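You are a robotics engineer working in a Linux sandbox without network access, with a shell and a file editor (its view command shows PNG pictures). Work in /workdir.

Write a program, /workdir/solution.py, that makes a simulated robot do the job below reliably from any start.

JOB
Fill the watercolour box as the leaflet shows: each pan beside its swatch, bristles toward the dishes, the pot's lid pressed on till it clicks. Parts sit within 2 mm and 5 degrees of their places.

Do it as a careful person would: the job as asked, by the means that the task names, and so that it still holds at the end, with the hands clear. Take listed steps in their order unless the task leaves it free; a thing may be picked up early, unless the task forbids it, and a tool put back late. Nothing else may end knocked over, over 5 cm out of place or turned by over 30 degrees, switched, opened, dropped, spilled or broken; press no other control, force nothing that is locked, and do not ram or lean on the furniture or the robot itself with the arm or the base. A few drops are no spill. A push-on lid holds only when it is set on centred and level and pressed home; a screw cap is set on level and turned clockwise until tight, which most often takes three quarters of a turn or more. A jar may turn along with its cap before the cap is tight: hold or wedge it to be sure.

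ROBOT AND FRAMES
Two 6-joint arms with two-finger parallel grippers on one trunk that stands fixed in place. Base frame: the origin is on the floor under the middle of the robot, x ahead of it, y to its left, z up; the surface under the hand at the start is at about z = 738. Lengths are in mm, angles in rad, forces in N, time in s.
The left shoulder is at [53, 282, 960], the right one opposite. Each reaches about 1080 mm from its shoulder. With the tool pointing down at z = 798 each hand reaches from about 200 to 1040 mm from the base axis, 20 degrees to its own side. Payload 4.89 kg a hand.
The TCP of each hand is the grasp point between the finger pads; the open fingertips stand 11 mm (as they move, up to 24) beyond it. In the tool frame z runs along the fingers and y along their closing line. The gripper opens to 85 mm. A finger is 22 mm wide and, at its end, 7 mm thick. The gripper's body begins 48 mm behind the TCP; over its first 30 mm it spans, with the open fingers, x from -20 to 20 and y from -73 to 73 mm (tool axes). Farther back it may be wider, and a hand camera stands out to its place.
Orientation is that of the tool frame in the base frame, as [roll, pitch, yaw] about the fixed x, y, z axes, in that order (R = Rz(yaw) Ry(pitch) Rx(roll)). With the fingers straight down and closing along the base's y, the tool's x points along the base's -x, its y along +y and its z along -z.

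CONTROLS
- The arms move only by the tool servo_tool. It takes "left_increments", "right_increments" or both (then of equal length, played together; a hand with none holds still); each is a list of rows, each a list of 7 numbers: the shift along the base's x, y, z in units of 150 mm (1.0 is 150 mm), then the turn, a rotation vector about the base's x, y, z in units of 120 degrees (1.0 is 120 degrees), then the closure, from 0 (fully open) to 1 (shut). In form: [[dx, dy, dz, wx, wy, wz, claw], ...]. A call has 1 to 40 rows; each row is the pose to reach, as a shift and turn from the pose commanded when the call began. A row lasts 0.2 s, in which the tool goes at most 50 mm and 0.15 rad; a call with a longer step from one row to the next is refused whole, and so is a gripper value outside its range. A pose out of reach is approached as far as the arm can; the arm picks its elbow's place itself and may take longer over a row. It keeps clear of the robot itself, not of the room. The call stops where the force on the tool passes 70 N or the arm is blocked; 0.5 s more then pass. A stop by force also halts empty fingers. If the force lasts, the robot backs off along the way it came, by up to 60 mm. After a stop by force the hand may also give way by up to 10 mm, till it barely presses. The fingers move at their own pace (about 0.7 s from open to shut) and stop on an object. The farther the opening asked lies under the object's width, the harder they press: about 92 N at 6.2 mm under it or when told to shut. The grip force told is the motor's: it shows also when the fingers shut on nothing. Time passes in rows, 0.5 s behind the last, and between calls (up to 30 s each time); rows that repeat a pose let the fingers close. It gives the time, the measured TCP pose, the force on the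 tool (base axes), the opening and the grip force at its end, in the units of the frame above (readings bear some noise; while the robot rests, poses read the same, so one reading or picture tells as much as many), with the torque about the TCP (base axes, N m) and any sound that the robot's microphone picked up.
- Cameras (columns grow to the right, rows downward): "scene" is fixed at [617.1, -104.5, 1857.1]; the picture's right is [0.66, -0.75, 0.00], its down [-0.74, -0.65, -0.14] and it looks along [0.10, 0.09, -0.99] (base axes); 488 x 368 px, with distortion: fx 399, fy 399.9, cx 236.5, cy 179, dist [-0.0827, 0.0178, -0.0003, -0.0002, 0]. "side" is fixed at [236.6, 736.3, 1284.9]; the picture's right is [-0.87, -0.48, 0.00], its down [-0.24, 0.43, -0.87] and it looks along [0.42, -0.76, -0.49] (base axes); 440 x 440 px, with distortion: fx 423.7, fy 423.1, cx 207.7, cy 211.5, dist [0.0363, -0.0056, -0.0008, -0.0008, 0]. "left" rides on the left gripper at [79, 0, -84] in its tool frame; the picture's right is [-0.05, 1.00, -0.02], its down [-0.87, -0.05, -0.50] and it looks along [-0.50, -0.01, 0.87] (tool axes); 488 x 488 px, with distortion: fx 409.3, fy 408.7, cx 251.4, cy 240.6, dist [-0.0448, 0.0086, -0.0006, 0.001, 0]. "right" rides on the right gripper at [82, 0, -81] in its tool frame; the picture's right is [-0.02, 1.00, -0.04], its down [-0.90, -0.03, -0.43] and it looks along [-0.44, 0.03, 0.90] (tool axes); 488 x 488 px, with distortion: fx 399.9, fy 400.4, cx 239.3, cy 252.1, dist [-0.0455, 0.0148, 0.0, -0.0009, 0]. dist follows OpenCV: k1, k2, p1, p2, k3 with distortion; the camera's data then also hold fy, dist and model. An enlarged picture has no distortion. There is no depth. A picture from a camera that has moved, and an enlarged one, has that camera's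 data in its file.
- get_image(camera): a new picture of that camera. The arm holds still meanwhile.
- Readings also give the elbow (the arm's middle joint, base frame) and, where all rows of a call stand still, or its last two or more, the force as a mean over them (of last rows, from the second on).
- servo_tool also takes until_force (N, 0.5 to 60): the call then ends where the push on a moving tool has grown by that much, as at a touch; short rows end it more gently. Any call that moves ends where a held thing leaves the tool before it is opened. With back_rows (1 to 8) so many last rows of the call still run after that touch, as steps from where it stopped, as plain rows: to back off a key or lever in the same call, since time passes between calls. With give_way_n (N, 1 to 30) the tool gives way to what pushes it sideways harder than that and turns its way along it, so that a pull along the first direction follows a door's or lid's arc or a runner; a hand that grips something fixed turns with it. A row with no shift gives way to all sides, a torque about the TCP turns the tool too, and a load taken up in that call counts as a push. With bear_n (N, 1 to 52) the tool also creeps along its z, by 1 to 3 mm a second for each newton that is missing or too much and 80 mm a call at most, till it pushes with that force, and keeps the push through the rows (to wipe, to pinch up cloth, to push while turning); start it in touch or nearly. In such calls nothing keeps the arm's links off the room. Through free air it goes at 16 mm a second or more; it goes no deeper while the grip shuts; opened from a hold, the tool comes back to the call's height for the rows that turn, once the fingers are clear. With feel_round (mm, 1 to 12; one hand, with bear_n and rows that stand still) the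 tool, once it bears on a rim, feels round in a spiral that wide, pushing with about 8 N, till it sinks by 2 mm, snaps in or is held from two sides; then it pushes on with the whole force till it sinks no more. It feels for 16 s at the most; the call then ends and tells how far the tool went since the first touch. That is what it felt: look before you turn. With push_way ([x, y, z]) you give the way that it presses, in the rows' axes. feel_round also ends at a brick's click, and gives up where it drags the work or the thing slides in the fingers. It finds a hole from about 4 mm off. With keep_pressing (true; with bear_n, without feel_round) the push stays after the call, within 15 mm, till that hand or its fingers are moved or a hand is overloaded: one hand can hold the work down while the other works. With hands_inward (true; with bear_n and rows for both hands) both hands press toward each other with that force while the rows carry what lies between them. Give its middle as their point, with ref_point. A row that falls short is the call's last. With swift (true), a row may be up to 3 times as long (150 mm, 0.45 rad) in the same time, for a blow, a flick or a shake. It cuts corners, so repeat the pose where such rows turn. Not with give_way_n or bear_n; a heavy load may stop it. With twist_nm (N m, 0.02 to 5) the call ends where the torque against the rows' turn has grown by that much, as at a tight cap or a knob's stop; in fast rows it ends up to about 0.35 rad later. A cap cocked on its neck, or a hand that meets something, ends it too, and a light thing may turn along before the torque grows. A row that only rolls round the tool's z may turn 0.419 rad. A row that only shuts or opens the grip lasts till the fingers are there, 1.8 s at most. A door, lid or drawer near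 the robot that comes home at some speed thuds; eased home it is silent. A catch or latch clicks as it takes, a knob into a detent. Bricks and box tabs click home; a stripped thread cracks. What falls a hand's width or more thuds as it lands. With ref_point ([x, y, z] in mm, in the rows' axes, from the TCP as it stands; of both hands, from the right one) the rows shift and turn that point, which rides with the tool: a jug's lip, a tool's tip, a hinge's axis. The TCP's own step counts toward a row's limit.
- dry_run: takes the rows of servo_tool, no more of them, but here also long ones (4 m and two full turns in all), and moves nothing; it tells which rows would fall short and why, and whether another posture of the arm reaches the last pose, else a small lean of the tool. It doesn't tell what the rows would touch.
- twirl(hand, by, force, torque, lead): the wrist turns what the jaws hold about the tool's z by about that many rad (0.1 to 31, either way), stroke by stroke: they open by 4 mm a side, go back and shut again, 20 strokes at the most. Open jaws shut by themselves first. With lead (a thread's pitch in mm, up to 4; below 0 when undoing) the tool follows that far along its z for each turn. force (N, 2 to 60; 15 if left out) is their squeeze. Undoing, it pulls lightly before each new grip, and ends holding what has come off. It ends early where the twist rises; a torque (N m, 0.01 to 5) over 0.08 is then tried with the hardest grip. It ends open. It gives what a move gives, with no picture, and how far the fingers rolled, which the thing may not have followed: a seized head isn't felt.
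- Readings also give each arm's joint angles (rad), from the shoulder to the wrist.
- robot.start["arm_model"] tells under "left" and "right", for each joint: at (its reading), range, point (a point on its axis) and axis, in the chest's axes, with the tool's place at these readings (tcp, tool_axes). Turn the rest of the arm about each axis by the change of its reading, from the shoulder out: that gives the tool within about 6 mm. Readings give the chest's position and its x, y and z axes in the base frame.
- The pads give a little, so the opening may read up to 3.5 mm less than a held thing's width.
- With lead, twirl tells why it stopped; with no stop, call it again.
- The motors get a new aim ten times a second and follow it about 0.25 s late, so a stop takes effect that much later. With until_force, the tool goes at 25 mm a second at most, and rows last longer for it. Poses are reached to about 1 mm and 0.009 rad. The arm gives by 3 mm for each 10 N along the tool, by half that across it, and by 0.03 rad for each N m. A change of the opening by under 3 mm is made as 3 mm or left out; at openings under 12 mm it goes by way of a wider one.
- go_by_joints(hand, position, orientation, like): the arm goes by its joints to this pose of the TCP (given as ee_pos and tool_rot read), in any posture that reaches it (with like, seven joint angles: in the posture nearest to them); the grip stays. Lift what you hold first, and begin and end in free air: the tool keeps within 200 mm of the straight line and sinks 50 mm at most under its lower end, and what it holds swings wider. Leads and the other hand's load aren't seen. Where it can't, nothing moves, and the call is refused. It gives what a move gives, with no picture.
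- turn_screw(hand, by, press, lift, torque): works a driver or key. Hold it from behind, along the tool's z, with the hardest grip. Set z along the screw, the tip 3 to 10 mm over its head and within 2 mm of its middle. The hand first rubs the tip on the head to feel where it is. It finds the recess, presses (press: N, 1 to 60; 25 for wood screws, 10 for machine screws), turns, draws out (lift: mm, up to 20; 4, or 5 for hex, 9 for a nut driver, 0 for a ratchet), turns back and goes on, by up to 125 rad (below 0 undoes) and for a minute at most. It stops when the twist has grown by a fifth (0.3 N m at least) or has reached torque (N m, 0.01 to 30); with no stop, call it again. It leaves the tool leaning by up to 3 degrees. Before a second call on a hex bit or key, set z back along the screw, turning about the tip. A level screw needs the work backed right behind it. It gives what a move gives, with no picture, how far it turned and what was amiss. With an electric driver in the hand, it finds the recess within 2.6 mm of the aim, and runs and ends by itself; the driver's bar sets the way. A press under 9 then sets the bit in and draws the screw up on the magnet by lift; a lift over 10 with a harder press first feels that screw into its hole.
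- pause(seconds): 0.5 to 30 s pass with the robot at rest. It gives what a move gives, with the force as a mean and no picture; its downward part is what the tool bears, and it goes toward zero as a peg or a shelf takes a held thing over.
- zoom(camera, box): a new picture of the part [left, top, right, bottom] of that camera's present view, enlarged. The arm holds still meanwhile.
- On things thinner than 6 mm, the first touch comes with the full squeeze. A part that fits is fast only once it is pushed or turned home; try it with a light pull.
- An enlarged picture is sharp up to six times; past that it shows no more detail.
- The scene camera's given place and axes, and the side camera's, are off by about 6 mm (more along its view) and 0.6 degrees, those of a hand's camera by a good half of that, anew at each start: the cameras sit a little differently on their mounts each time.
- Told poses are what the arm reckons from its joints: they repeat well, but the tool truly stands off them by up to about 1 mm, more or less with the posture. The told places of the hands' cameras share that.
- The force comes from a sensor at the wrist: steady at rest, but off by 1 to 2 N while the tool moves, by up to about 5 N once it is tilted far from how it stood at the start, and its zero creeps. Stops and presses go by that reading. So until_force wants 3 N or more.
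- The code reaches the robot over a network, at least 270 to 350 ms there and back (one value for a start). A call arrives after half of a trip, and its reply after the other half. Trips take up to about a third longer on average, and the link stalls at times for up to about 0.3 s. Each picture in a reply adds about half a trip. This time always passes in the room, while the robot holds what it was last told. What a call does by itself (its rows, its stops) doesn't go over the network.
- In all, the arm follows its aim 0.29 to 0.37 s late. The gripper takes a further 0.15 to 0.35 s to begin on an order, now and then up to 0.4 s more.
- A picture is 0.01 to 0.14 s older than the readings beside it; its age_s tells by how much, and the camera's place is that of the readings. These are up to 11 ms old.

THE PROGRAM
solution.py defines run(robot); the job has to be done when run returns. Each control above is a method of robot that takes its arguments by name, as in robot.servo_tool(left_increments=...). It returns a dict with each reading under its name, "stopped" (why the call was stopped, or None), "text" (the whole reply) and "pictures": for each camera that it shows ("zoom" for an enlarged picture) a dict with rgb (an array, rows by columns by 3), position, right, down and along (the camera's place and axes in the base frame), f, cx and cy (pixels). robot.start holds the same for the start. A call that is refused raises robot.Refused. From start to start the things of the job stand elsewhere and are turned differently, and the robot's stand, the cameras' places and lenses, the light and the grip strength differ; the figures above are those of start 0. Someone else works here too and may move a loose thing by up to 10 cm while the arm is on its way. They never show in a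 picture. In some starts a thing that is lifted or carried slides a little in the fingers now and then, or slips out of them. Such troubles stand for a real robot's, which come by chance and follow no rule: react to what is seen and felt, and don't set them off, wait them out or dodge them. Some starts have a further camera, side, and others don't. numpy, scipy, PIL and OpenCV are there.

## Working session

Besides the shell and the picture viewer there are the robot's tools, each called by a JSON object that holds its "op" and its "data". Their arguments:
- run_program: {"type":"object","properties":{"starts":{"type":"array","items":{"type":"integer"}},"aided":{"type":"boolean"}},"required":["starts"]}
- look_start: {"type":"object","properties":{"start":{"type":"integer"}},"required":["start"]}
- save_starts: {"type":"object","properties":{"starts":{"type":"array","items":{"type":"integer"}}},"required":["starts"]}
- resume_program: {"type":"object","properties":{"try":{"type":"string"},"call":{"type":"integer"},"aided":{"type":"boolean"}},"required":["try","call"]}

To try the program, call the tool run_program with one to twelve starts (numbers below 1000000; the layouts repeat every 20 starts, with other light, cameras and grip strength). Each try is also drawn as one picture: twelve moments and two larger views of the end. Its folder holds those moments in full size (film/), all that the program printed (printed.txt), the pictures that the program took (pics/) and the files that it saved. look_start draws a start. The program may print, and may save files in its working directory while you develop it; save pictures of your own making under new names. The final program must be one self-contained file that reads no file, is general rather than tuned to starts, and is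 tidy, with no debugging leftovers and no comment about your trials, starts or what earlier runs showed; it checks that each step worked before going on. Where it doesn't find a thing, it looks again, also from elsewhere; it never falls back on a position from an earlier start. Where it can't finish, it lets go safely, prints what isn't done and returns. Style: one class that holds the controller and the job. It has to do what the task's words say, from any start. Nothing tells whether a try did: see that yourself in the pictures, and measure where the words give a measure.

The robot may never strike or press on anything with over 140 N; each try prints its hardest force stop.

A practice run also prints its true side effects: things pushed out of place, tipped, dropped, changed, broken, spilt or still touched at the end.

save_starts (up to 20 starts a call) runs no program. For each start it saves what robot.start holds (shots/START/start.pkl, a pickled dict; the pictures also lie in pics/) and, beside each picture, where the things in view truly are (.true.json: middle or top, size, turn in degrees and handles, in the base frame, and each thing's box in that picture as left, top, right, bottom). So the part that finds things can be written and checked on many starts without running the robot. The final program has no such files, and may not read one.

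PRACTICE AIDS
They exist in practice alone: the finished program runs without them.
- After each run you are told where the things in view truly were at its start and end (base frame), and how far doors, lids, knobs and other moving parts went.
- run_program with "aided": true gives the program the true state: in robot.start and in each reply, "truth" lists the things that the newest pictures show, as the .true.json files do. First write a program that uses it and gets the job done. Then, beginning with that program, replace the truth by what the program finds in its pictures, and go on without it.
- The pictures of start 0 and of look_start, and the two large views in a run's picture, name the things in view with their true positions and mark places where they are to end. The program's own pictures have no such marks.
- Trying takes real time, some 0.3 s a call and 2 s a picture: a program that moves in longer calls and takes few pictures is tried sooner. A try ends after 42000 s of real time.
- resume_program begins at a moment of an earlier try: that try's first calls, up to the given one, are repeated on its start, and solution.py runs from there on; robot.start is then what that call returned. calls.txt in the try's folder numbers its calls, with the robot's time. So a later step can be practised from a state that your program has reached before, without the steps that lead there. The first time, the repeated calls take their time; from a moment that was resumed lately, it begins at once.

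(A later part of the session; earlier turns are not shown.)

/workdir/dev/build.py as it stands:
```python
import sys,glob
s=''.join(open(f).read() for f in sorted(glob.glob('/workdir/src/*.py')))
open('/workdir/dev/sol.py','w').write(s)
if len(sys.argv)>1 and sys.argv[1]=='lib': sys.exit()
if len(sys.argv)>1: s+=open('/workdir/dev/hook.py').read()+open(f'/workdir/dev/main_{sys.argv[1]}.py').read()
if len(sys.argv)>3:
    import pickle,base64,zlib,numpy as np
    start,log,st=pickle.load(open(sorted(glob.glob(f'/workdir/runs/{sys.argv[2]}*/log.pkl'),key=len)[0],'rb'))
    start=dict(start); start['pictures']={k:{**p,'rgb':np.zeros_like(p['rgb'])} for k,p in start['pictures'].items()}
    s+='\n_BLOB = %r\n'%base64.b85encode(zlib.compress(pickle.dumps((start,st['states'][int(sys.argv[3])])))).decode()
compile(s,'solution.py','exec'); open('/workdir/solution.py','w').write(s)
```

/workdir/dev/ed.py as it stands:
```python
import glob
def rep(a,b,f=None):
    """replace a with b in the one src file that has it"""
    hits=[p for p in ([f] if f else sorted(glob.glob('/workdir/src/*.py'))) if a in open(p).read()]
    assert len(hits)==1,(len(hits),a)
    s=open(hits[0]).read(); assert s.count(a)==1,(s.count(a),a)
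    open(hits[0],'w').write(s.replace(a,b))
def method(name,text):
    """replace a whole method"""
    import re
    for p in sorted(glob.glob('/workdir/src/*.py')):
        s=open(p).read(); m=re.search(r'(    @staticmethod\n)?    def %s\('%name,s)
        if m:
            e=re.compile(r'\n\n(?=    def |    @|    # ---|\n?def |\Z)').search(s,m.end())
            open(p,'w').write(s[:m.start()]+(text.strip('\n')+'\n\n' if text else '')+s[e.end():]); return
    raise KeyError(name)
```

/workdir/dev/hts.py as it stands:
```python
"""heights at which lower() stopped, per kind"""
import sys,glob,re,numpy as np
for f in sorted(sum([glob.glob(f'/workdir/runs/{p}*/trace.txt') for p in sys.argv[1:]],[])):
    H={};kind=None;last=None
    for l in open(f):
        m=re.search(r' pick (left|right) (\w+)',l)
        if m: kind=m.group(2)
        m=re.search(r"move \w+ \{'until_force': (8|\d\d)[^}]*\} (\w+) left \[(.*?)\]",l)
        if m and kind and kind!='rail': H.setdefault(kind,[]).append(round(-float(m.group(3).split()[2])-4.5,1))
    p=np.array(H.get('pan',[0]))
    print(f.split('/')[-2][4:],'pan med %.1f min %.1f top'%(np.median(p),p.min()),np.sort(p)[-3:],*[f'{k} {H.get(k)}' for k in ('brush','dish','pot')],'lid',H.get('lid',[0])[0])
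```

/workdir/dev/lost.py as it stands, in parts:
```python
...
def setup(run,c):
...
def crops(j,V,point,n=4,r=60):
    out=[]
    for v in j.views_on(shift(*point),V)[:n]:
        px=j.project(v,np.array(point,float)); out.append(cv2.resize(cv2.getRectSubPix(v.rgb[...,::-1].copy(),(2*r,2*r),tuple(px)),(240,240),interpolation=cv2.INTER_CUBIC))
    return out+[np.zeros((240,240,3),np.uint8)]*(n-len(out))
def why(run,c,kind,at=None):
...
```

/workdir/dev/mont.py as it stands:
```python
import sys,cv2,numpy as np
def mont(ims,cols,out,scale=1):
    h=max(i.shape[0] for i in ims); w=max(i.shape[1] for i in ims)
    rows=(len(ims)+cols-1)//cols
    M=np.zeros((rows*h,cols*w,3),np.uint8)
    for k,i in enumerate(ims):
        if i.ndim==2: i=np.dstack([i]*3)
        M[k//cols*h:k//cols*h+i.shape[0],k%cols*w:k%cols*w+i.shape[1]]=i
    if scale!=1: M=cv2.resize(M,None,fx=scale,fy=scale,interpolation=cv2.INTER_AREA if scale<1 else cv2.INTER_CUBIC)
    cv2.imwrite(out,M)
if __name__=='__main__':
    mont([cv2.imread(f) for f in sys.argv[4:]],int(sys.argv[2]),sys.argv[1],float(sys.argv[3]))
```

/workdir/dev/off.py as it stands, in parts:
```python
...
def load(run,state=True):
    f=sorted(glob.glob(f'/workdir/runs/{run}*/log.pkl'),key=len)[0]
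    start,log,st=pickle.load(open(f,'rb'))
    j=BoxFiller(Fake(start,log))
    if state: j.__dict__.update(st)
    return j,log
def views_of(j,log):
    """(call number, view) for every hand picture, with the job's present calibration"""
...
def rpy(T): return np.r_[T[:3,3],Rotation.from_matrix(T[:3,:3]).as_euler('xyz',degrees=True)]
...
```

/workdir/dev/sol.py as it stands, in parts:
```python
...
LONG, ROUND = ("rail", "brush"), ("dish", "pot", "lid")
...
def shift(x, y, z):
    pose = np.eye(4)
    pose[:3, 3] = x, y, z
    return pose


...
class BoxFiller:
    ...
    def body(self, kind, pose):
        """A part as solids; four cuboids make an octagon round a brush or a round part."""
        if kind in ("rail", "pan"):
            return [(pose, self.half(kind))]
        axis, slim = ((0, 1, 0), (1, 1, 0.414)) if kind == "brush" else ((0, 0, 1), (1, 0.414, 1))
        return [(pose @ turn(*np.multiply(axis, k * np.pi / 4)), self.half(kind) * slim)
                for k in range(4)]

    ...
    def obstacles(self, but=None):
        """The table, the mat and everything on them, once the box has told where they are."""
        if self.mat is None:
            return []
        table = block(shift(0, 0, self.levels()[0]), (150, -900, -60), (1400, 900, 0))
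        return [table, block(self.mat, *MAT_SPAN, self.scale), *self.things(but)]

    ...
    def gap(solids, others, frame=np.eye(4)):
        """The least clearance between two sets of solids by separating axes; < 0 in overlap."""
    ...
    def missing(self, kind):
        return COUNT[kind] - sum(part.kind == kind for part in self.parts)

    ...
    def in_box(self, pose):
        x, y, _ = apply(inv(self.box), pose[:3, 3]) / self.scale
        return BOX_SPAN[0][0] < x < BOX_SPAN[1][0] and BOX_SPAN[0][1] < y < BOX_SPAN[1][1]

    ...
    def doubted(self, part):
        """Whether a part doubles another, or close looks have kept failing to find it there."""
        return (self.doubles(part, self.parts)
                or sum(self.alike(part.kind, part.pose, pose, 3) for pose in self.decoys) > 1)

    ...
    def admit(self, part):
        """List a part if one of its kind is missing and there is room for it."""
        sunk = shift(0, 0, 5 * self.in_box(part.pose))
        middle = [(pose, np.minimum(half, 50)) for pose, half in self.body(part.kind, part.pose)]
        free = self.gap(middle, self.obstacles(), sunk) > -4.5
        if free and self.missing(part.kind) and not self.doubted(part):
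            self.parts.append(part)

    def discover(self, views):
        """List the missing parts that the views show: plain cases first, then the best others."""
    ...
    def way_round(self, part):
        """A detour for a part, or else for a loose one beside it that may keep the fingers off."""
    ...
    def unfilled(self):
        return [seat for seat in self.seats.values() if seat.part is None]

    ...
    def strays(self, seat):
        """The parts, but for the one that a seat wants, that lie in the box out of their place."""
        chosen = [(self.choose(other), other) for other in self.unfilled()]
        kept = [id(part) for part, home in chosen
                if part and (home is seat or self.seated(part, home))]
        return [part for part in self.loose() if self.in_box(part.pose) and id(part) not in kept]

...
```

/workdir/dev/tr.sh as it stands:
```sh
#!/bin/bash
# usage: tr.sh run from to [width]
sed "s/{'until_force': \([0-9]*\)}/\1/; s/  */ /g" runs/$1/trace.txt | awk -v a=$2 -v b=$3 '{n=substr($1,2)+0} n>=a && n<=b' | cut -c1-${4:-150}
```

```bash
cd /workdir; python dev/hts.py 022 | cut -c1-190; for r in 3 108 100 117; do echo == $r; grep -E "PRINT|DROP" runs/022_start$r/trace.txt | sed 's/ t=[0-9]* PRINT//' | cut -c1-70 | awk '{k=$0; sub(/^#[0-9]+/,"",k); if (k==p) {n++} else {if (n) printf " x%d", n+1; printf "\n%s",$0; n=0}; p=k} END{if (n) printf " x%d", n+1; print ""}' | tail -14; done
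```

```text
start1 pan med 0.3 min -0.8 top [7.4 7.6 7.8] brush [-0.8, 0.0] dish [0.1, 0.2] pot [-0.1] lid 0.0
start100 pan med 0.2 min -1.0 top [0.3 0.6 0.6] brush [0.5, 0.2, 5.3, 5.0, 4.9, 6.0, 5.8, 5.9, 5.4, 5.5, 5.3, 20.0, 16.9, 15.2, 14.8, 12.3, 12.6, 0.4, 1.1] dish [-0.2, 0.0] pot None lid 0
start107 pan med 0.2 min -0.9 top [0.3 0.4 0.4] brush [-0.2, 0.1] dish [0.1] pot [0.5] lid 0.8
start108 pan med 0.0 min 0.0 top [0] brush None dish None pot None lid 0
start110 pan med 0.1 min -0.3 top [0.5 0.6 1.9] brush [-0.6, 0.1] dish [-0.4, -0.3] pot [3.1, 0.2] lid 0.9
start117 pan med 0.0 min -0.9 top [0.3 0.3 1.6] brush [0.1, -0.8, 0.4, 0.4] dish [0.4] pot [0.0] lid 0
start3 pan med 0.0 min 0.0 top [0] brush [-0.1] dish None pot None lid 0
start34 pan med -0.1 min -0.7 top [0.2 0.2 0.5] brush [0.4, 0.8] dish [2.6, -0.5, 2.8, 0.1] pot [0.2, 0.3] lid 1.5
== 3

#42 box at [707.7  21.1 773.8], turned 6.89 deg, scale 0.9844, scatter
#130 DROP far rail
#131 far rail: the rail slipped out of the fingers
#179 DROP near rail
#180 near rail: the rail slipped out of the fingers
#229 DROP far brush
#230 far brush: the brush slipped out of the fingers
#276 DROP near brush
#277 near brush: the brush slipped out of the fingers
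#294 near brush: there is no way to take hold of the brush x13
#367 Not done: near brush, far pan 4, far pan 1, far pan 2, far pan 3,
== 108

#42 box at [753.3   7.9 762.4], turned -5.88 deg, scale 0.9525, scatte
#130 DROP far rail
#131 far rail: the rail slipped out of the fingers
#180 DROP near rail
#181 near rail: the rail slipped out of the fingers x2
#1140 Not done: near rail, far brush, near brush, far pan 4, far pan 1
== 100
#723 near brush: to be looked at again
#723 far pan 6: to be looked at again
#745 middle dish: to be looked at again
#777 far brush: the brush cannot be made out in the fingers
#824 far brush: the brush does not go in
#842 far brush: the brush cannot be made out in the fingers
#884 far brush: the brush does not go in
#887 far brush: the brush slipped out of the fingers
#1001 far pan 2: to be looked at again
#1001 far pan 1: to be looked at again
#1021 near brush: the fingers did not close on the brush x2
#1043 near brush: the brush is no longer where it was x3
#1070 near brush: the fingers did not close on the brush
#1117 Not done: near brush, far pan 1, far pan 2, far pan 5, far pan 6
== 117
#703 near pan 2: the fingers did not close on the pan
#804 DROP near pan 5
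#805 near pan 5: the pan slipped out of the fingers
#866 DROP middle dish
#867 middle dish: the dish slipped out of the fingers
#892 DROP near dish
#893 near dish: the dish slipped out of the fingers
#934 DROP pot
#935 pot: the pot slipped out of the fingers
#974 DROP lid
#975 lid: the lid slipped out of the fingers
#986 far brush: to be looked at again
#1163 near brush: to be looked at again x8
#2059 Not done: lid
```

```bash
cd /workdir && ls runs/022_start3/film; python - <<'EOF'
import cv2,glob,numpy as np
ims=[]
for r in (3,108,100,117):
    fs=sorted(glob.glob(f'runs/022_start{r}/pics/*.png'),key=lambda f:int(f.split('/')[-1].split('_')[0])); print(r,len(fs),fs[-1])
    ims.append([cv2.resize(cv2.imread(f),(440,440)) for f in (fs[-1],fs[-5])])
cv2.imwrite('v/a.png',np.hstack([np.vstack(i) for i in ims]))
EOF
```

```text
00_0s.png
01_19s.png
02_70s.png
03_107s.png
04_137s.png
05_198s.png
06_270s.png
07_377s.png
08_470s.png
09_582s.png
10_819s.png
11_875s.png
3 161 runs/022_start3/pics/413_zoom.png
108 553 runs/022_start108/pics/1200_left.png
100 404 runs/022_start100/pics/1177_right.png
117 875 runs/022_start117/pics/2134_zoom.png
```

View /workdir/v/a.png

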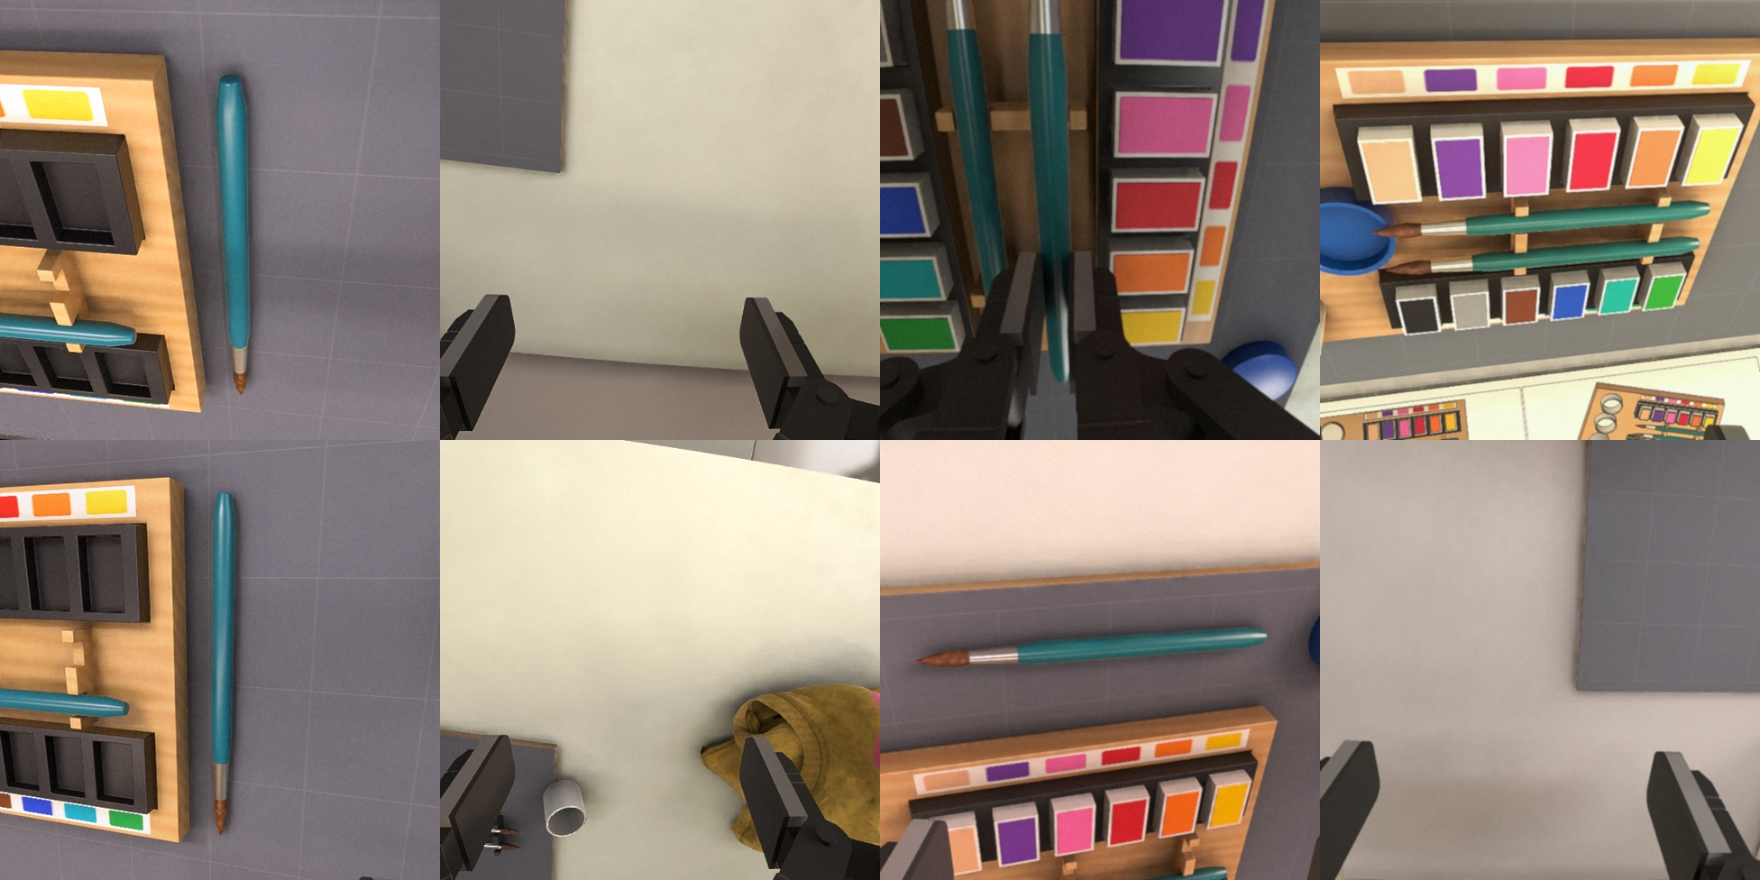

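```bash
cd /workdir && cat dev/lost.py; bash dev/tr.sh 022_start108 180 330 170 | grep -vE "seated|settle|fit inspect|track_box|move \w+ 7 free|advance" | head -24; echo; bash dev/tr.sh 022_start117 975 1200 170 | grep -vE "settle|fit inspect|track_box|move \w+ 7 free|seated True|seated False .*(pan|dish)" | head -40
```

```text
"""replay one discover() of a logged run: lost.py run call [kind]"""
from off import *
def setup(run,c):
    j,log=load(run); st=j.states; prev=max(k for k in st if 0<k<c); j.__dict__.update(st[-c]); j.stand=getattr(j,'stand',[])
    V=[v for v in views_of(j,log[:c]) if v.call>prev and not v.zoom and v.reading[v.hand+'_width']>80]
    V=V if len(V)>15 else V[-5:]
    T={}
    for v in V:
        for t in log[v.call-1][2].get('truth',[]): T[tuple(t['centre'])]=t
    T=[t for m,t in T.items() if not any(norm(p.pose[:3,3]-m)<5 for p in j.parts)]
    return j,V,T
def crops(j,V,point,n=4,r=60):
    out=[]
    for v in j.views_on(shift(*point),V)[:n]:
        px=j.project(v,np.array(point,float)); out.append(cv2.resize(cv2.getRectSubPix(v.rgb[...,::-1].copy(),(2*r,2*r),tuple(px)),(240,240),interpolation=cv2.INTER_CUBIC))
    return out+[np.zeros((240,240,3),np.uint8)]*(n-len(out))
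def why(run,c,kind,at=None):
    j,V,T=setup(run,c); at=np.array(T[0]['centre'] if at is None else at,float); S=j.sightings(kind,V)
    off=lambda pose,eye: norm(np.cross(at-eye,unit(pose[:3,3]-eye)))
    near=[(i,rpy(p).round().tolist()) for i,(p,e) in enumerate(S) if off(p,e)<12]
    print(run,c,at,'sightings',len(S),'near',near[:7])
    f=j.locate; n=[0,0]
    def g(k,G,views,w,s):
        r=f(k,G,views,w,s); n[w]+=1
        if min(norm(q[:3,3]-at) for q in G)<18: print('   W'[3*0+w*3:4*w+1-w],len(G),len(views),rpy(r.pose).round(),'%.2f %.0f tint %.2f'%(r.support,r.evidence,j.tinted(k,r.pose,views,s)))
        return r
    j.locate=g; had=len(j.parts); t=time.time(); j.discover(V); print('  tries',n,'%.0fs'%(time.time()-t),[(p.kind,rpy(p.pose).round().tolist(),round(p.support,2)) for p in j.parts[had:]])
if __name__=='__main__':
    for a in sys.argv[1:]:
        r,c,k,*at=a.split(','); why(r,int(c),k,at or None)
#180 DROP near rail
#181 t=362 PRINT near rail: the rail slipped out of the fingers
#181 t=362 recover
#182 t=364 search rail [735.6 43.5 805.2 0. 0.2 -5.2]
#182 t=364 strike rail [735.6 43.5 805.2 0. 0.2 -5.2]
#192 t=380 discover [('rail', 791, 114, 772, -14, 1, -3, 0.77)] missing {}
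#198 t=401 inspect True rail [791.1 114.4 770.8 -13.3 0.7 -2.4] None
#198 t=401 pick left rail cost 1.9 w 38.1 open 47.1 [ 791.8 126. 791. -179.3 13.3 87.8] -> [709. 18.9 786.7 180. 0. 84. ]
#200 t=407 fit pick rail 1 sup 0.86 n 190 moved [-0.2 -0.6 0.2 -0.1 0. 0.1]
#202 t=412 jaws left 33.1 -> 38.0 43.3 F [0.2, 1.0, 0.8]
#204 t=416 PRINT near rail: the rail slipped out of the fingers
#204 t=416 recover
#205 t=418 search rail [707.8 12.1 803.2 -0.1 0. -6. ]
#205 t=418 strike rail [707.8 12.1 803.2 -0.1 0. -6. ]
#215 t=433 discover [] missing {'rail': 1}
#292 t=571 discover [] missing {'rail': 1}

#975 t=2128 FAIL advance the lid slipped out of the fingers
#975 t=2128 PRINT lid: the lid slipped out of the fingers
#975 t=2128 recover
#976 t=2130 search lid [ 704.6 -134.3 818.7 -0. -0.1 -163.5]
#976 t=2130 strike lid [ 704.6 -134.3 818.7 -0. -0.1 -163.5]
#986 t=2143 seated False far brush [ 0.8 -1.9 -0.8 1.2 0. -0.1]
#986 t=2143 PRINT far brush: to be looked at again
#986 t=2143 discover [] missing {'lid': 1}
#986 t=2143 == advance far brush cpu 366
#992 t=2158 inspect True brush [679.6 -27.1 785. 1. 0. 0.4] None
#992 t=2158 seated False far brush [ 0.4 -2.4 0.7 1. 0. -0.2]
#992 t=2158 pick left brush cost 3.2 w 9.5 open 15.5 [ 679.5 -11.3 806.5 -180. -1. 90.4] -> [679. -8.5 805.5 180. 0. 90.6]
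#994 t=2163 fit pick brush 1 sup 0.64 n 134 moved [-0. 0. -0. 0. 0. 0.1]
#996 t=2168 jaws left 4.5 -> 9.4 36.2 F [-0.4, 1.3, 0.2]
#999 t=2172 fit check_load brush 1 sup 0.95 n 46 moved [ 0. -0. -0. 0.1 0. -0. ]
#999 t=2172 fit check_load brush 1 sup 0.95 n 46 moved [ 0. 0. -0.4 0.7 0. -0. ]
#1001 t=2178 move left 8 stopped left [-0.4 -0.1 -4.9] F [-0.2, 0.9, 0.6] []
#1002 t=2180 jaws left 15.5 -> 15.0 0.2 F [-0.4, 1.1, 0.5]
#1003 t=2182 == advance far brush cpu 367
#1009 t=2194 inspect True brush [679.6 -24.3 784.6 0. 0. 1. ] None
#1009 t=2194 == advance lid cpu 367
#1086 t=2303 discover [] missing {'lid': 1}
#1086 t=2303 == advance lid cpu 385
#1163 t=2428 seated False near brush [-0.7 -1.3 -0.2 -0.1 -0. 0.2]
#1163 t=2428 PRINT near brush: to be looked at again
#1163 t=2428 discover [] missing {'lid': 1}
#1163 t=2428 == advance near brush cpu 402
#1169 t=2453 inspect True brush [655.6 -26.1 784.8 -0.2 -0. 0.7] None
#1169 t=2453 == advance lid cpu 402
```

```bash
cd /workdir/dev && python - <<'EOF'
from lost import *
rows=[]
for run,c,k,at,r in (('022_start108',215,'rail',[711,31,779],150),('022_start117',986,'lid',[668,-115,782],60)):
    why(run,c,k,at); j,V,T=setup(run,c); print([t for t in T if 'rail' in t['name']][:1])
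    rows.append(cv2.resize(np.hstack(crops(j,V,at,5,r)),None,fx=1.4,fy=1.4))
cv2.imwrite('../v/a.png',np.vstack(rows))
EOF
```

```text
022_start108 215 [711.  31. 779.] sightings 10 near []
  tries [10, 10] 50s []
[{'name': 'pan rail', 'centre': [711.0, 31.0, 779.0], 'size': [167.0, 38.0, 13.0], 'yaw': 82.0, 'tilt': 90, 'foot_top_z': [758.0, 801.0]}]
022_start117 986 [ 668. -115.  782.] sightings 1 near []
  9 5 [ 673. -103.  784.    0.   -2.  -24.] 0.51 51 tint 0.91
W 36 5 [ 673. -103.  784.    0.  -23.  104.] 0.80 156 tint 1.00
  tries [1, 1] 3s []
[]
```

View /workdir/v/a.png

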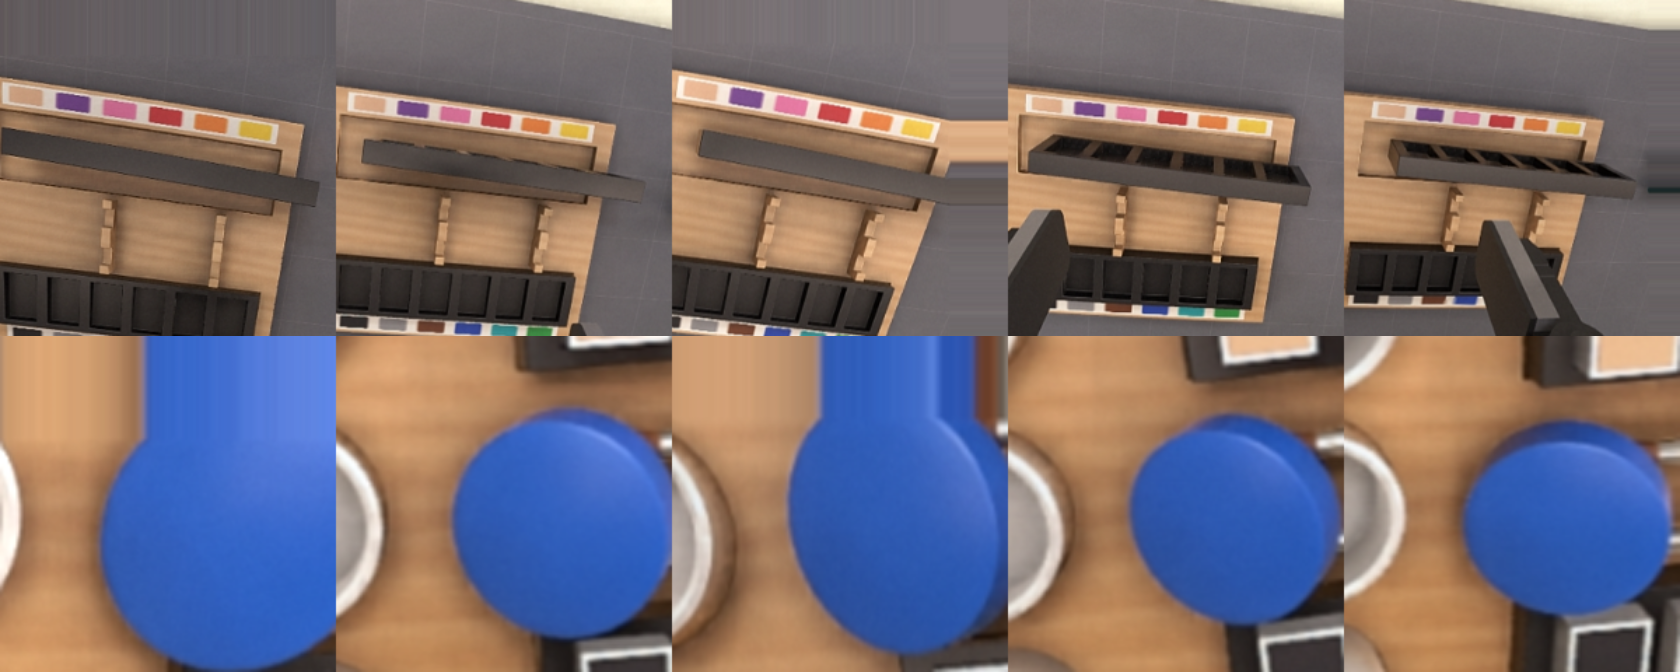

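```bash
cd /workdir && bash dev/tr.sh 022_start100 712 1075 135 | grep -vE "settle|fit inspect|track_box|move \w+ 7 free|seated True|advance|FAIL|recover|strike|search|jaws .* 0\.[0-9] F|fit pick|check_load brush 1 sup 0.[5-9]" | awk '!(/seated False/ && s[$5 $6 $7 $8]++)' | grep -vE "seated False (middle|near) dish|seated False far pan" | sed 's/ t=[0-9]*//' | head -75
```

```text
#712 PRINT pot: the pot slipped out of the fingers
#723 PRINT far pan 5: to be looked at again
#723 PRINT far brush: to be looked at again
#723 PRINT near brush: to be looked at again
#723 PRINT far pan 6: to be looked at again
#723 discover [] missing {'pot': 1}
#735 inspect False brush [717.1 -5.9 779.5 0. 0. -0.5] None
#745 PRINT middle dish: to be looked at again
#745 discover [] missing {'brush': 1, 'pan': 2, 'pot': 1}
#749 inspect True dish [ 706.1 -144.4 768.7 0. -0.5 -177.5] None
#755 inspect True brush [692.9 -4.4 779.7 -0.4 0. -1.1] None
#755 seated False far brush [-23.6 1.2 0.9 -0.4 0. -0.9]
#755 pick left brush cost 4.6 w 9.7 open 15.7 [ 693.5 28.6 800.6 -180. 0.4 88.9] -> [716.5 27.2 800. 180. 0. 89.8]
#759 jaws left 4.7 -> 9.6 35.6 F [1.8, 0.2, 0.4]
#762 fit check_load brush 1 sup 0.44 n 48 moved [-0.1 -0. 0. -0.3 0. 0.3]
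#762 fit check_load brush 1 sup 0.41 n 46 moved [-0. 0.2 0.2 -7.4 0.1 0.1]
#765 move left 8 stopped left [ 0. -0.2 -9.8] F [-1.9, 0.8, 1.2] []
#767 fit check_load brush 1 sup 0.44 n 48 moved [-0. 0. -0. -0.2 0. 0.2]
#767 fit check_load brush 1 sup 0.43 n 47 moved [-0. -0.5 0.2 -5. 0. 0.1]
#770 move left 8 stopped left [ 0. -0.6 -9.5] F [-0.9, 1.5, 1.3] []
#772 fit check_load brush 1 sup 0.49 n 57 moved [-0. 0. -0. -0.2 0. 0.2]
#772 fit check_load brush 1 sup 0.44 n 53 moved [ 0.1 2.2 0. -6.9 0.1 0.1]
#775 move left 8 stopped left [ 0.2 -0.5 -9.4] F [-1.5, 0.9, 0.8] []
#777 fit check_load brush 1 sup 0.38 n 48 moved [ 0. -0. -0. -0.1 0. 0.1]
#777 fit check_load brush 1 sup 0.43 n 49 moved [ 0.1 1.3 -0.3 -6.3 0. -0. ]
#777 PRINT far brush: the brush cannot be made out in the fingers
#780 move left 5 stopped left [ -0.4 0. -19.5] F [-1.2, 1.0, 0.5] []
#788 inspect True brush [580.5 2. 753.7 0.1 -0. -1.3] None
#788 pick left brush cost 4.5 w 9.7 open 18.7 [581.2 34.8 774.9 180. -0.1 88.7] -> [716.1 27.9 800. 180. 0. 90. ]
#792 jaws left 4.7 -> 9.6 26.4 F [-0.9, 1.8, 0.2]
#795 fit check_load brush 1 sup 0.49 n 50 moved [-0.3 1.9 -1.4 -4.6 -0. 0.1]
#799 move left 8 stopped left [ 0. 0.4 -10.5] F [-1.8, 0.8, 0.9] []
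#804 move left 8 stopped left [ -0.1 0.2 -10.3] F [-0.8, 1.8, 0.8] []
#808 move left 8 stopped left [ 0.5 0.4 -10.4] F [-1.4, 0.6, 0.6] []
#813 move left 8 stopped left [-0.2 -0.1 -9.9] F [-1.6, 0.4, 0.9] []
#819 move left 8 stopped left [ -0.4 -0.1 -10. ] F [-1.0, 1.0, 1.9] []
#823 move left 8 stopped left [-0.3 0.3 -9.8] F [-0.8, 0.8, 1.0] []
#824 PRINT far brush: the brush does not go in
#827 move left 5 stopped left [ 0.1 0.4 -18.9] F [-1.7, 0.9, -0.3] []
#835 inspect True brush [579.8 1.9 753.4 -0. 0. -0.9] None
#835 pick left brush cost 5.1 w 9.7 open 18.7 [ 580.1 18.4 774.6 -180. 0. 89.1] -> [716. 11.3 800. 180. 0. 90. ]
#839 jaws left 4.7 -> 9.6 26.1 F [-1.4, 0.8, 0.9]
#842 fit check_load brush 1 sup 0.35 n 65 moved [-0.1 0. -0. -0. 0. -0. ]
#842 fit check_load brush 1 sup 0.38 n 67 moved [ 0. 3. -0.6 -2.3 0. -0. ]
#842 PRINT far brush: the brush cannot be made out in the fingers
#845 move left 5 stopped left [ 0.1 0.2 -22.9] F [-1.0, 0.6, 0.8] []
#853 inspect True brush [579.6 3.2 753.5 -0.1 0. -0.6] None
#853 pick left brush cost 7.3 w 9.7 open 18.7 [ 579.7 8.3 776.5 -180. 12.1 89.4] -> [716. 0. 801.7 180. 12. 90. ]
#857 jaws left 4.7 -> 9.6 25.2 F [-2.2, 0.9, 0.4]
#861 fit check_load brush 1 sup 0.45 n 85 moved [ 0.2 -0. 0. -0.6 0. 0.2]
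#862 move left 7 stopped left [ 0.7 -0.8 -10.6] F [-4.6, 1.7, 2.3] []
#863 move left 8 stopped left [ 1.8 -0.8 -24.5] F [-3.5, 0.8, 1.2] []
#865 fit check_load brush 1 sup 0.41 n 82 moved [ 0.3 0. 0. 0.3 0. -0.2]
#866 move left 7 stopped left [ 0.4 2.4 -8.1] F [-4.0, 0.2, 0.5] []
#867 move left 8 stopped left [ 0.4 2.5 -21.4] F [-3.8, -0.2, 0.7] []
#869 fit check_load brush 1 sup 0.40 n 80 moved [ 0. -0.3 0.1 0.8 0. -0.1]
#870 move left 7 stopped left [ 0.8 0.8 -6. ] F [-1.6, 1.4, 0.7] []
#871 move left 8 stopped left [ 0.9 1.1 -19.7] F [-2.1, 0.8, 0.6] []
#873 fit check_load brush 1 sup 0.45 n 81 moved [-0.1 0.1 -0. -0.9 0. 0.2]
#874 move left 7 stopped left [ 0.5 1.1 -5.3] F [-3.1, 0.5, -0.4] []
#875 move left 8 stopped left [ 0.4 0.9 -19.3] F [-3.1, 1.0, 0.5] []
#877 fit check_load brush 1 sup 0.46 n 72 moved [ 0.1 0.3 -0. -0.5 0. 0. ]
#878 move left 7 stopped left [ 0.6 0.8 -2.8] F [-3.0, 1.8, 2.1] []
#879 move left 8 stopped left [ 0.5 1.1 -16.8] F [-2.0, 0.6, -0.7] []
#882 move left 7 stopped left [ 0.7 0. -3. ] F [-1.7, 0.8, 1.1] []
#883 move left 8 stopped left [ 0.4 0. -17.1] F [-2.2, 0.8, 1.1] []
#884 PRINT far brush: the brush does not go in
#887 PRINT far brush: the brush slipped out of the fingers
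#898 discover [('brush', 712, -47, 774, 7, 0, -11, 0.62)] missing {'brush': 1, 'pan': 2, 'pot': 1}
#898 seated False near brush [ 19.6 -40.3 -4.4 6.8 0. -10.9]
#904 inspect True brush [711.7 -46.5 776.5 6.9 0. -11.2] None
#904 seated False near brush [ 18.4 -40.6 -2.3 6.9 0. -11.1]
#904 seated False far brush [ -4.8 -40.6 -2.3 6.9 0. -11.1]
#904 pick left brush cost 7.4 w 9.7 open 18.7 [712.2 -44.3 799.9 180. 5.1 78.8] -> [716.7 -0.8 801.7 180. 12. 89.9]
#908 jaws left 4.7 -> 9.6 36.0 F [-2.4, 0.2, -0.2]
```

```bash
cd /workdir/dev && python - <<'EOF'
from off import *
j,log=load('022_start100'); V={v.call:v for v in views_of(j,log[:1075]) if v.call>712}
def at(c): return V[max(k for k in V if k<=c)]
sel=[716,769,777,800,824,842,884,890,960,1001,1010,1019]
ims=[cv2.putText(cv2.resize(at(c).rgb[...,::-1],(400,400)),str(at(c).call),(5,25),0,.8,(0,255,255),2) for c in sel]
cv2.imwrite('../v/a.png',np.vstack([np.hstack(ims[i:i+4]) for i in (0,4,8)]))
EOF
```

```text
(no output)
```

View /workdir/v/a.png

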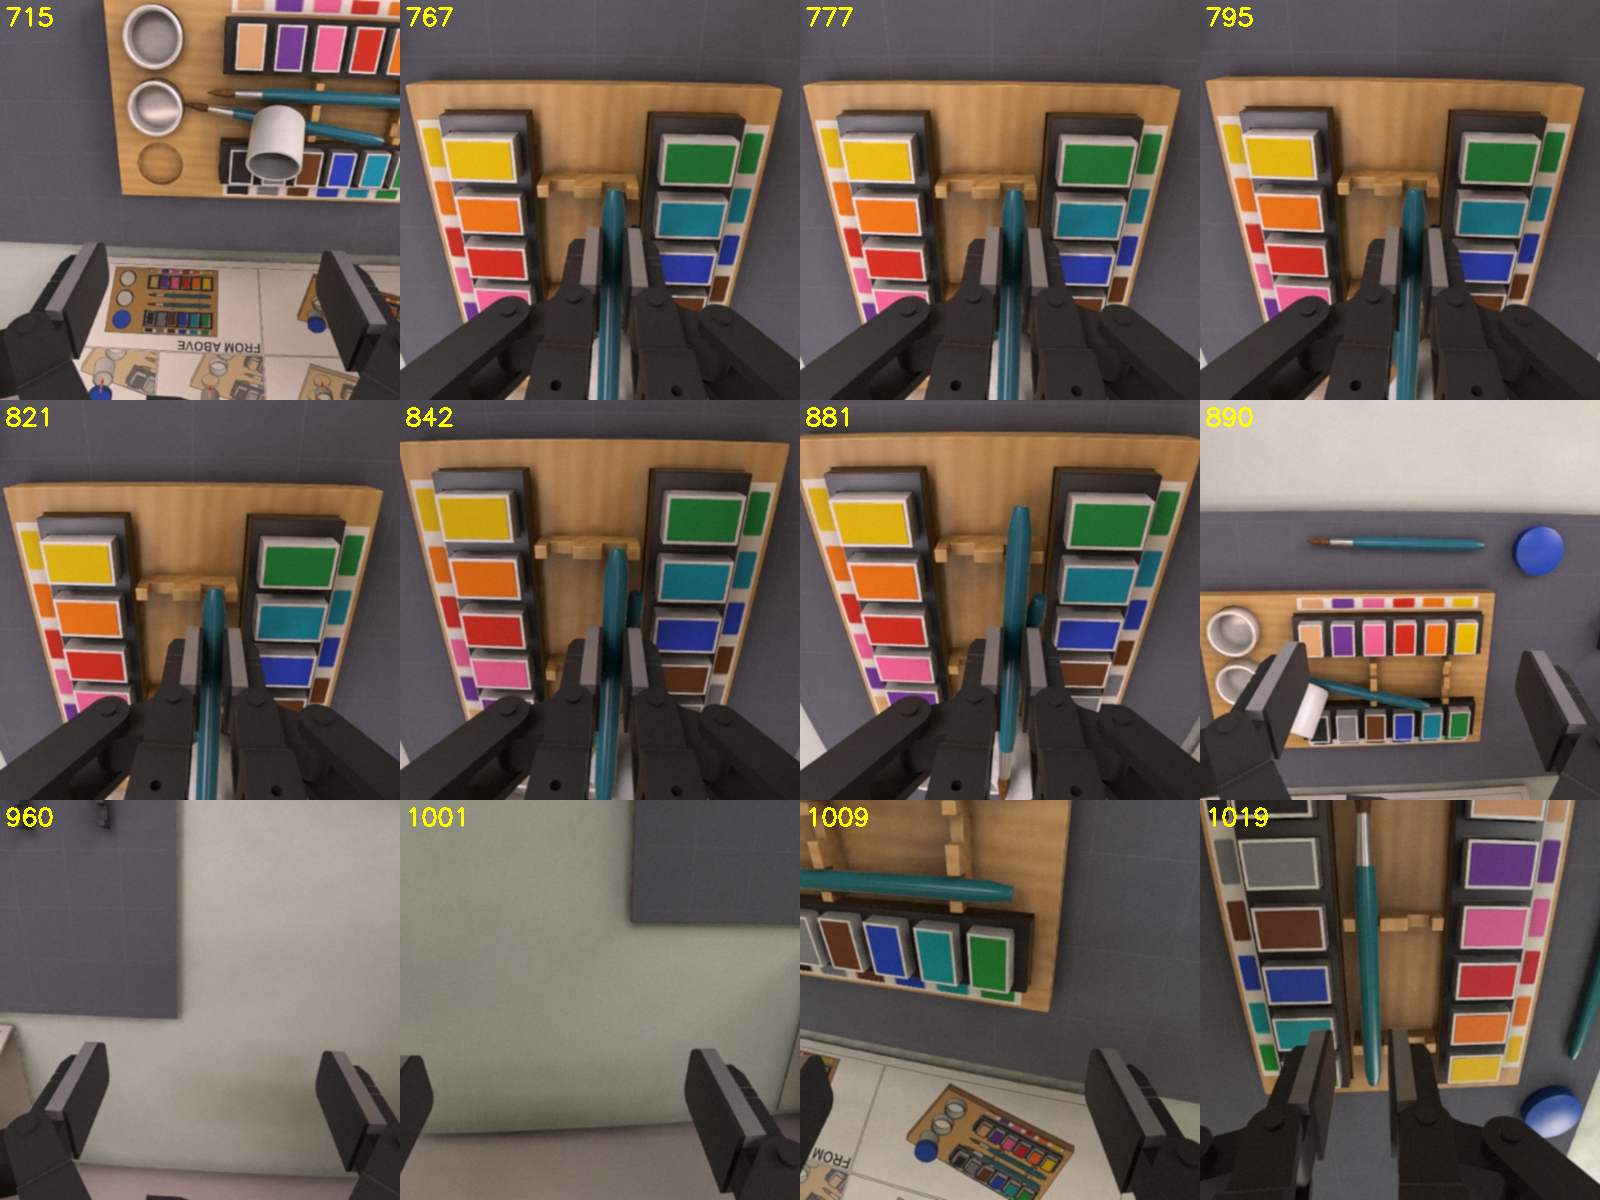

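```bash
cd /workdir/dev && python - <<'EOF'
import sys; sys.path.insert(0,'.')
from ed import *
rep('''        free = self.gap(middle, self.obstacles(), sunk) > -4.5
        if free and self.missing''','''        credible = part.support > 0.72 or self.gap(middle, self.obstacles(), sunk) > -4.5
        if credible and self.missing''')
rep('''List a part if one of its kind is missing and there is room for it.''','''List a part if one of its kind is missing and it is plain to see or has room there.''')
EOF
python lost.py 022_start100,723,pot,735,-58,800 022_start100,745,pot,735,-58,800 022_start100,898,pot,735,-85,790 022_start117,986,lid,673,-103,784
```

```text
022_start100 723 [735. -58. 800.] sightings 20 near [(15, [731.0, -53.0, 795.0, 0.0, 0.0, 0.0])]
  3 5 [730. -54. 797.   1.   0.   0.] 0.18 -105 tint 0.76
W 19 5 [725. -52. 798.   0. -39. 164.] 0.51 111 tint 0.88
W 18 4 [731. -54. 799. -11. -18.   3.] 0.18 -91 tint 0.71
  tries [19, 20] 35s []
022_start100 745 [735. -58. 800.] sightings 15 near [(13, [732.0, -50.0, 795.0, 0.0, 0.0, 0.0])]
  6 5 [732. -53. 786.   1.   1.   0.] 0.18 -112 tint 0.78
W 29 5 [ 722.  -61.  783. -171.   67.  -14.] 0.16 -57 tint 1.00
W 35 5 [717. -59. 794. 117.  21. 173.] 0.22 -60 tint 0.96
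W 38 5 [718. -52. 774.  -7.  -4.  -0.] 0.17 -104 tint 0.82
W 33 5 [724. -52. 798.  -0. -39. 163.] 0.50 115 tint 0.74
  tries [49, 49] 132s [('brush', [642.0, 1.0, 767.0, 2.0, 0.0, -1.0], 0.76)]
022_start100 898 [735. -85. 790.] sightings 9 near []
W 22 2 [ 722.  -87.  781.   -0.  -83. -108.] 0.31 -7 tint 1.00
  tries [41, 41] 79s [('brush', [712.0, -47.0, 774.0, 7.0, 0.0, -11.0], 0.62)]
022_start117 986 [ 673. -103.  784.] sightings 1 near [(0, [672.0, -103.0, 785.0, 0.0, 0.0, 0.0])]
  9 5 [ 673. -103.  784.    0.   -2.  -24.] 0.51 51 tint 0.91
W 36 5 [ 673. -103.  784.    0.  -23.  104.] 0.80 156 tint 1.00
  tries [1, 1] 3s [('lid', [673.0, -103.0, 784.0, 0.0, -23.0, 104.0], 0.8)]
```

```bash
cd /workdir/dev && python - <<'EOF'
import sys; sys.path.insert(0,'.')
from ed import *
method('admit','''
    def admit(self, part):
        """List a part if one of its kind is missing and there is room for it."""
        sunk = shift(0, 0, (12 if part.kind in ROUND else 5) * self.in_box(part.pose))
        middle = [(pose, np.minimum(half, 50)) for pose, half in self.body(part.kind, part.pose)]
        free = self.gap(middle, self.obstacles(), sunk) > -4.5
        if free and self.missing(part.kind) and not self.doubted(part):
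            self.parts.append(part)
''')
EOF
python lost.py 022_start100,723,pot,735,-58,800 022_start117,986,lid,673,-103,784 | grep tries; python - <<'EOF'
from lost import *
for run,c in (('022_start100',723),('022_start117',986)):
    j,V,T=setup(run,c); j.discover(V); seat=j.unfilled()[0]
    print([s.name for s in j.unfilled()],[(p.kind,rpy(p.pose).round().tolist()) for p in j.strays(seat)])
    p=j.parts[-1]
    try: pl=j.way_round(p); print(pl.part.kind,pl.hand,pl.cost,rpy(pl.take.pose))
    except Exception as e: print(e)
EOF
```

```text
  tries [19, 20] 36s [('pot', [725.0, -52.0, 798.0, 0.0, -39.0, 164.0], 0.51)]
  tries [1, 1] 3s [('lid', [673.0, -103.0, 784.0, 0.0, -23.0, 104.0], 0.8)]
['far brush', 'near brush', 'far pan 5', 'far pan 6', 'pot', 'lid'] [('pot', [725.0, -52.0, 798.0, 0.0, -39.0, 164.0])]
pot right 3.2647074704003614 [ 736.89  -56.06  816.29  158.05  -30.05 -158.97]
['far brush', 'lid'] [('lid', [673.0, -103.0, 784.0, 0.0, -23.0, 104.0])]
lid left 3.4341631406540554 [ 670.79 -108.75  803.7   163.66   -4.78  147.47]
```

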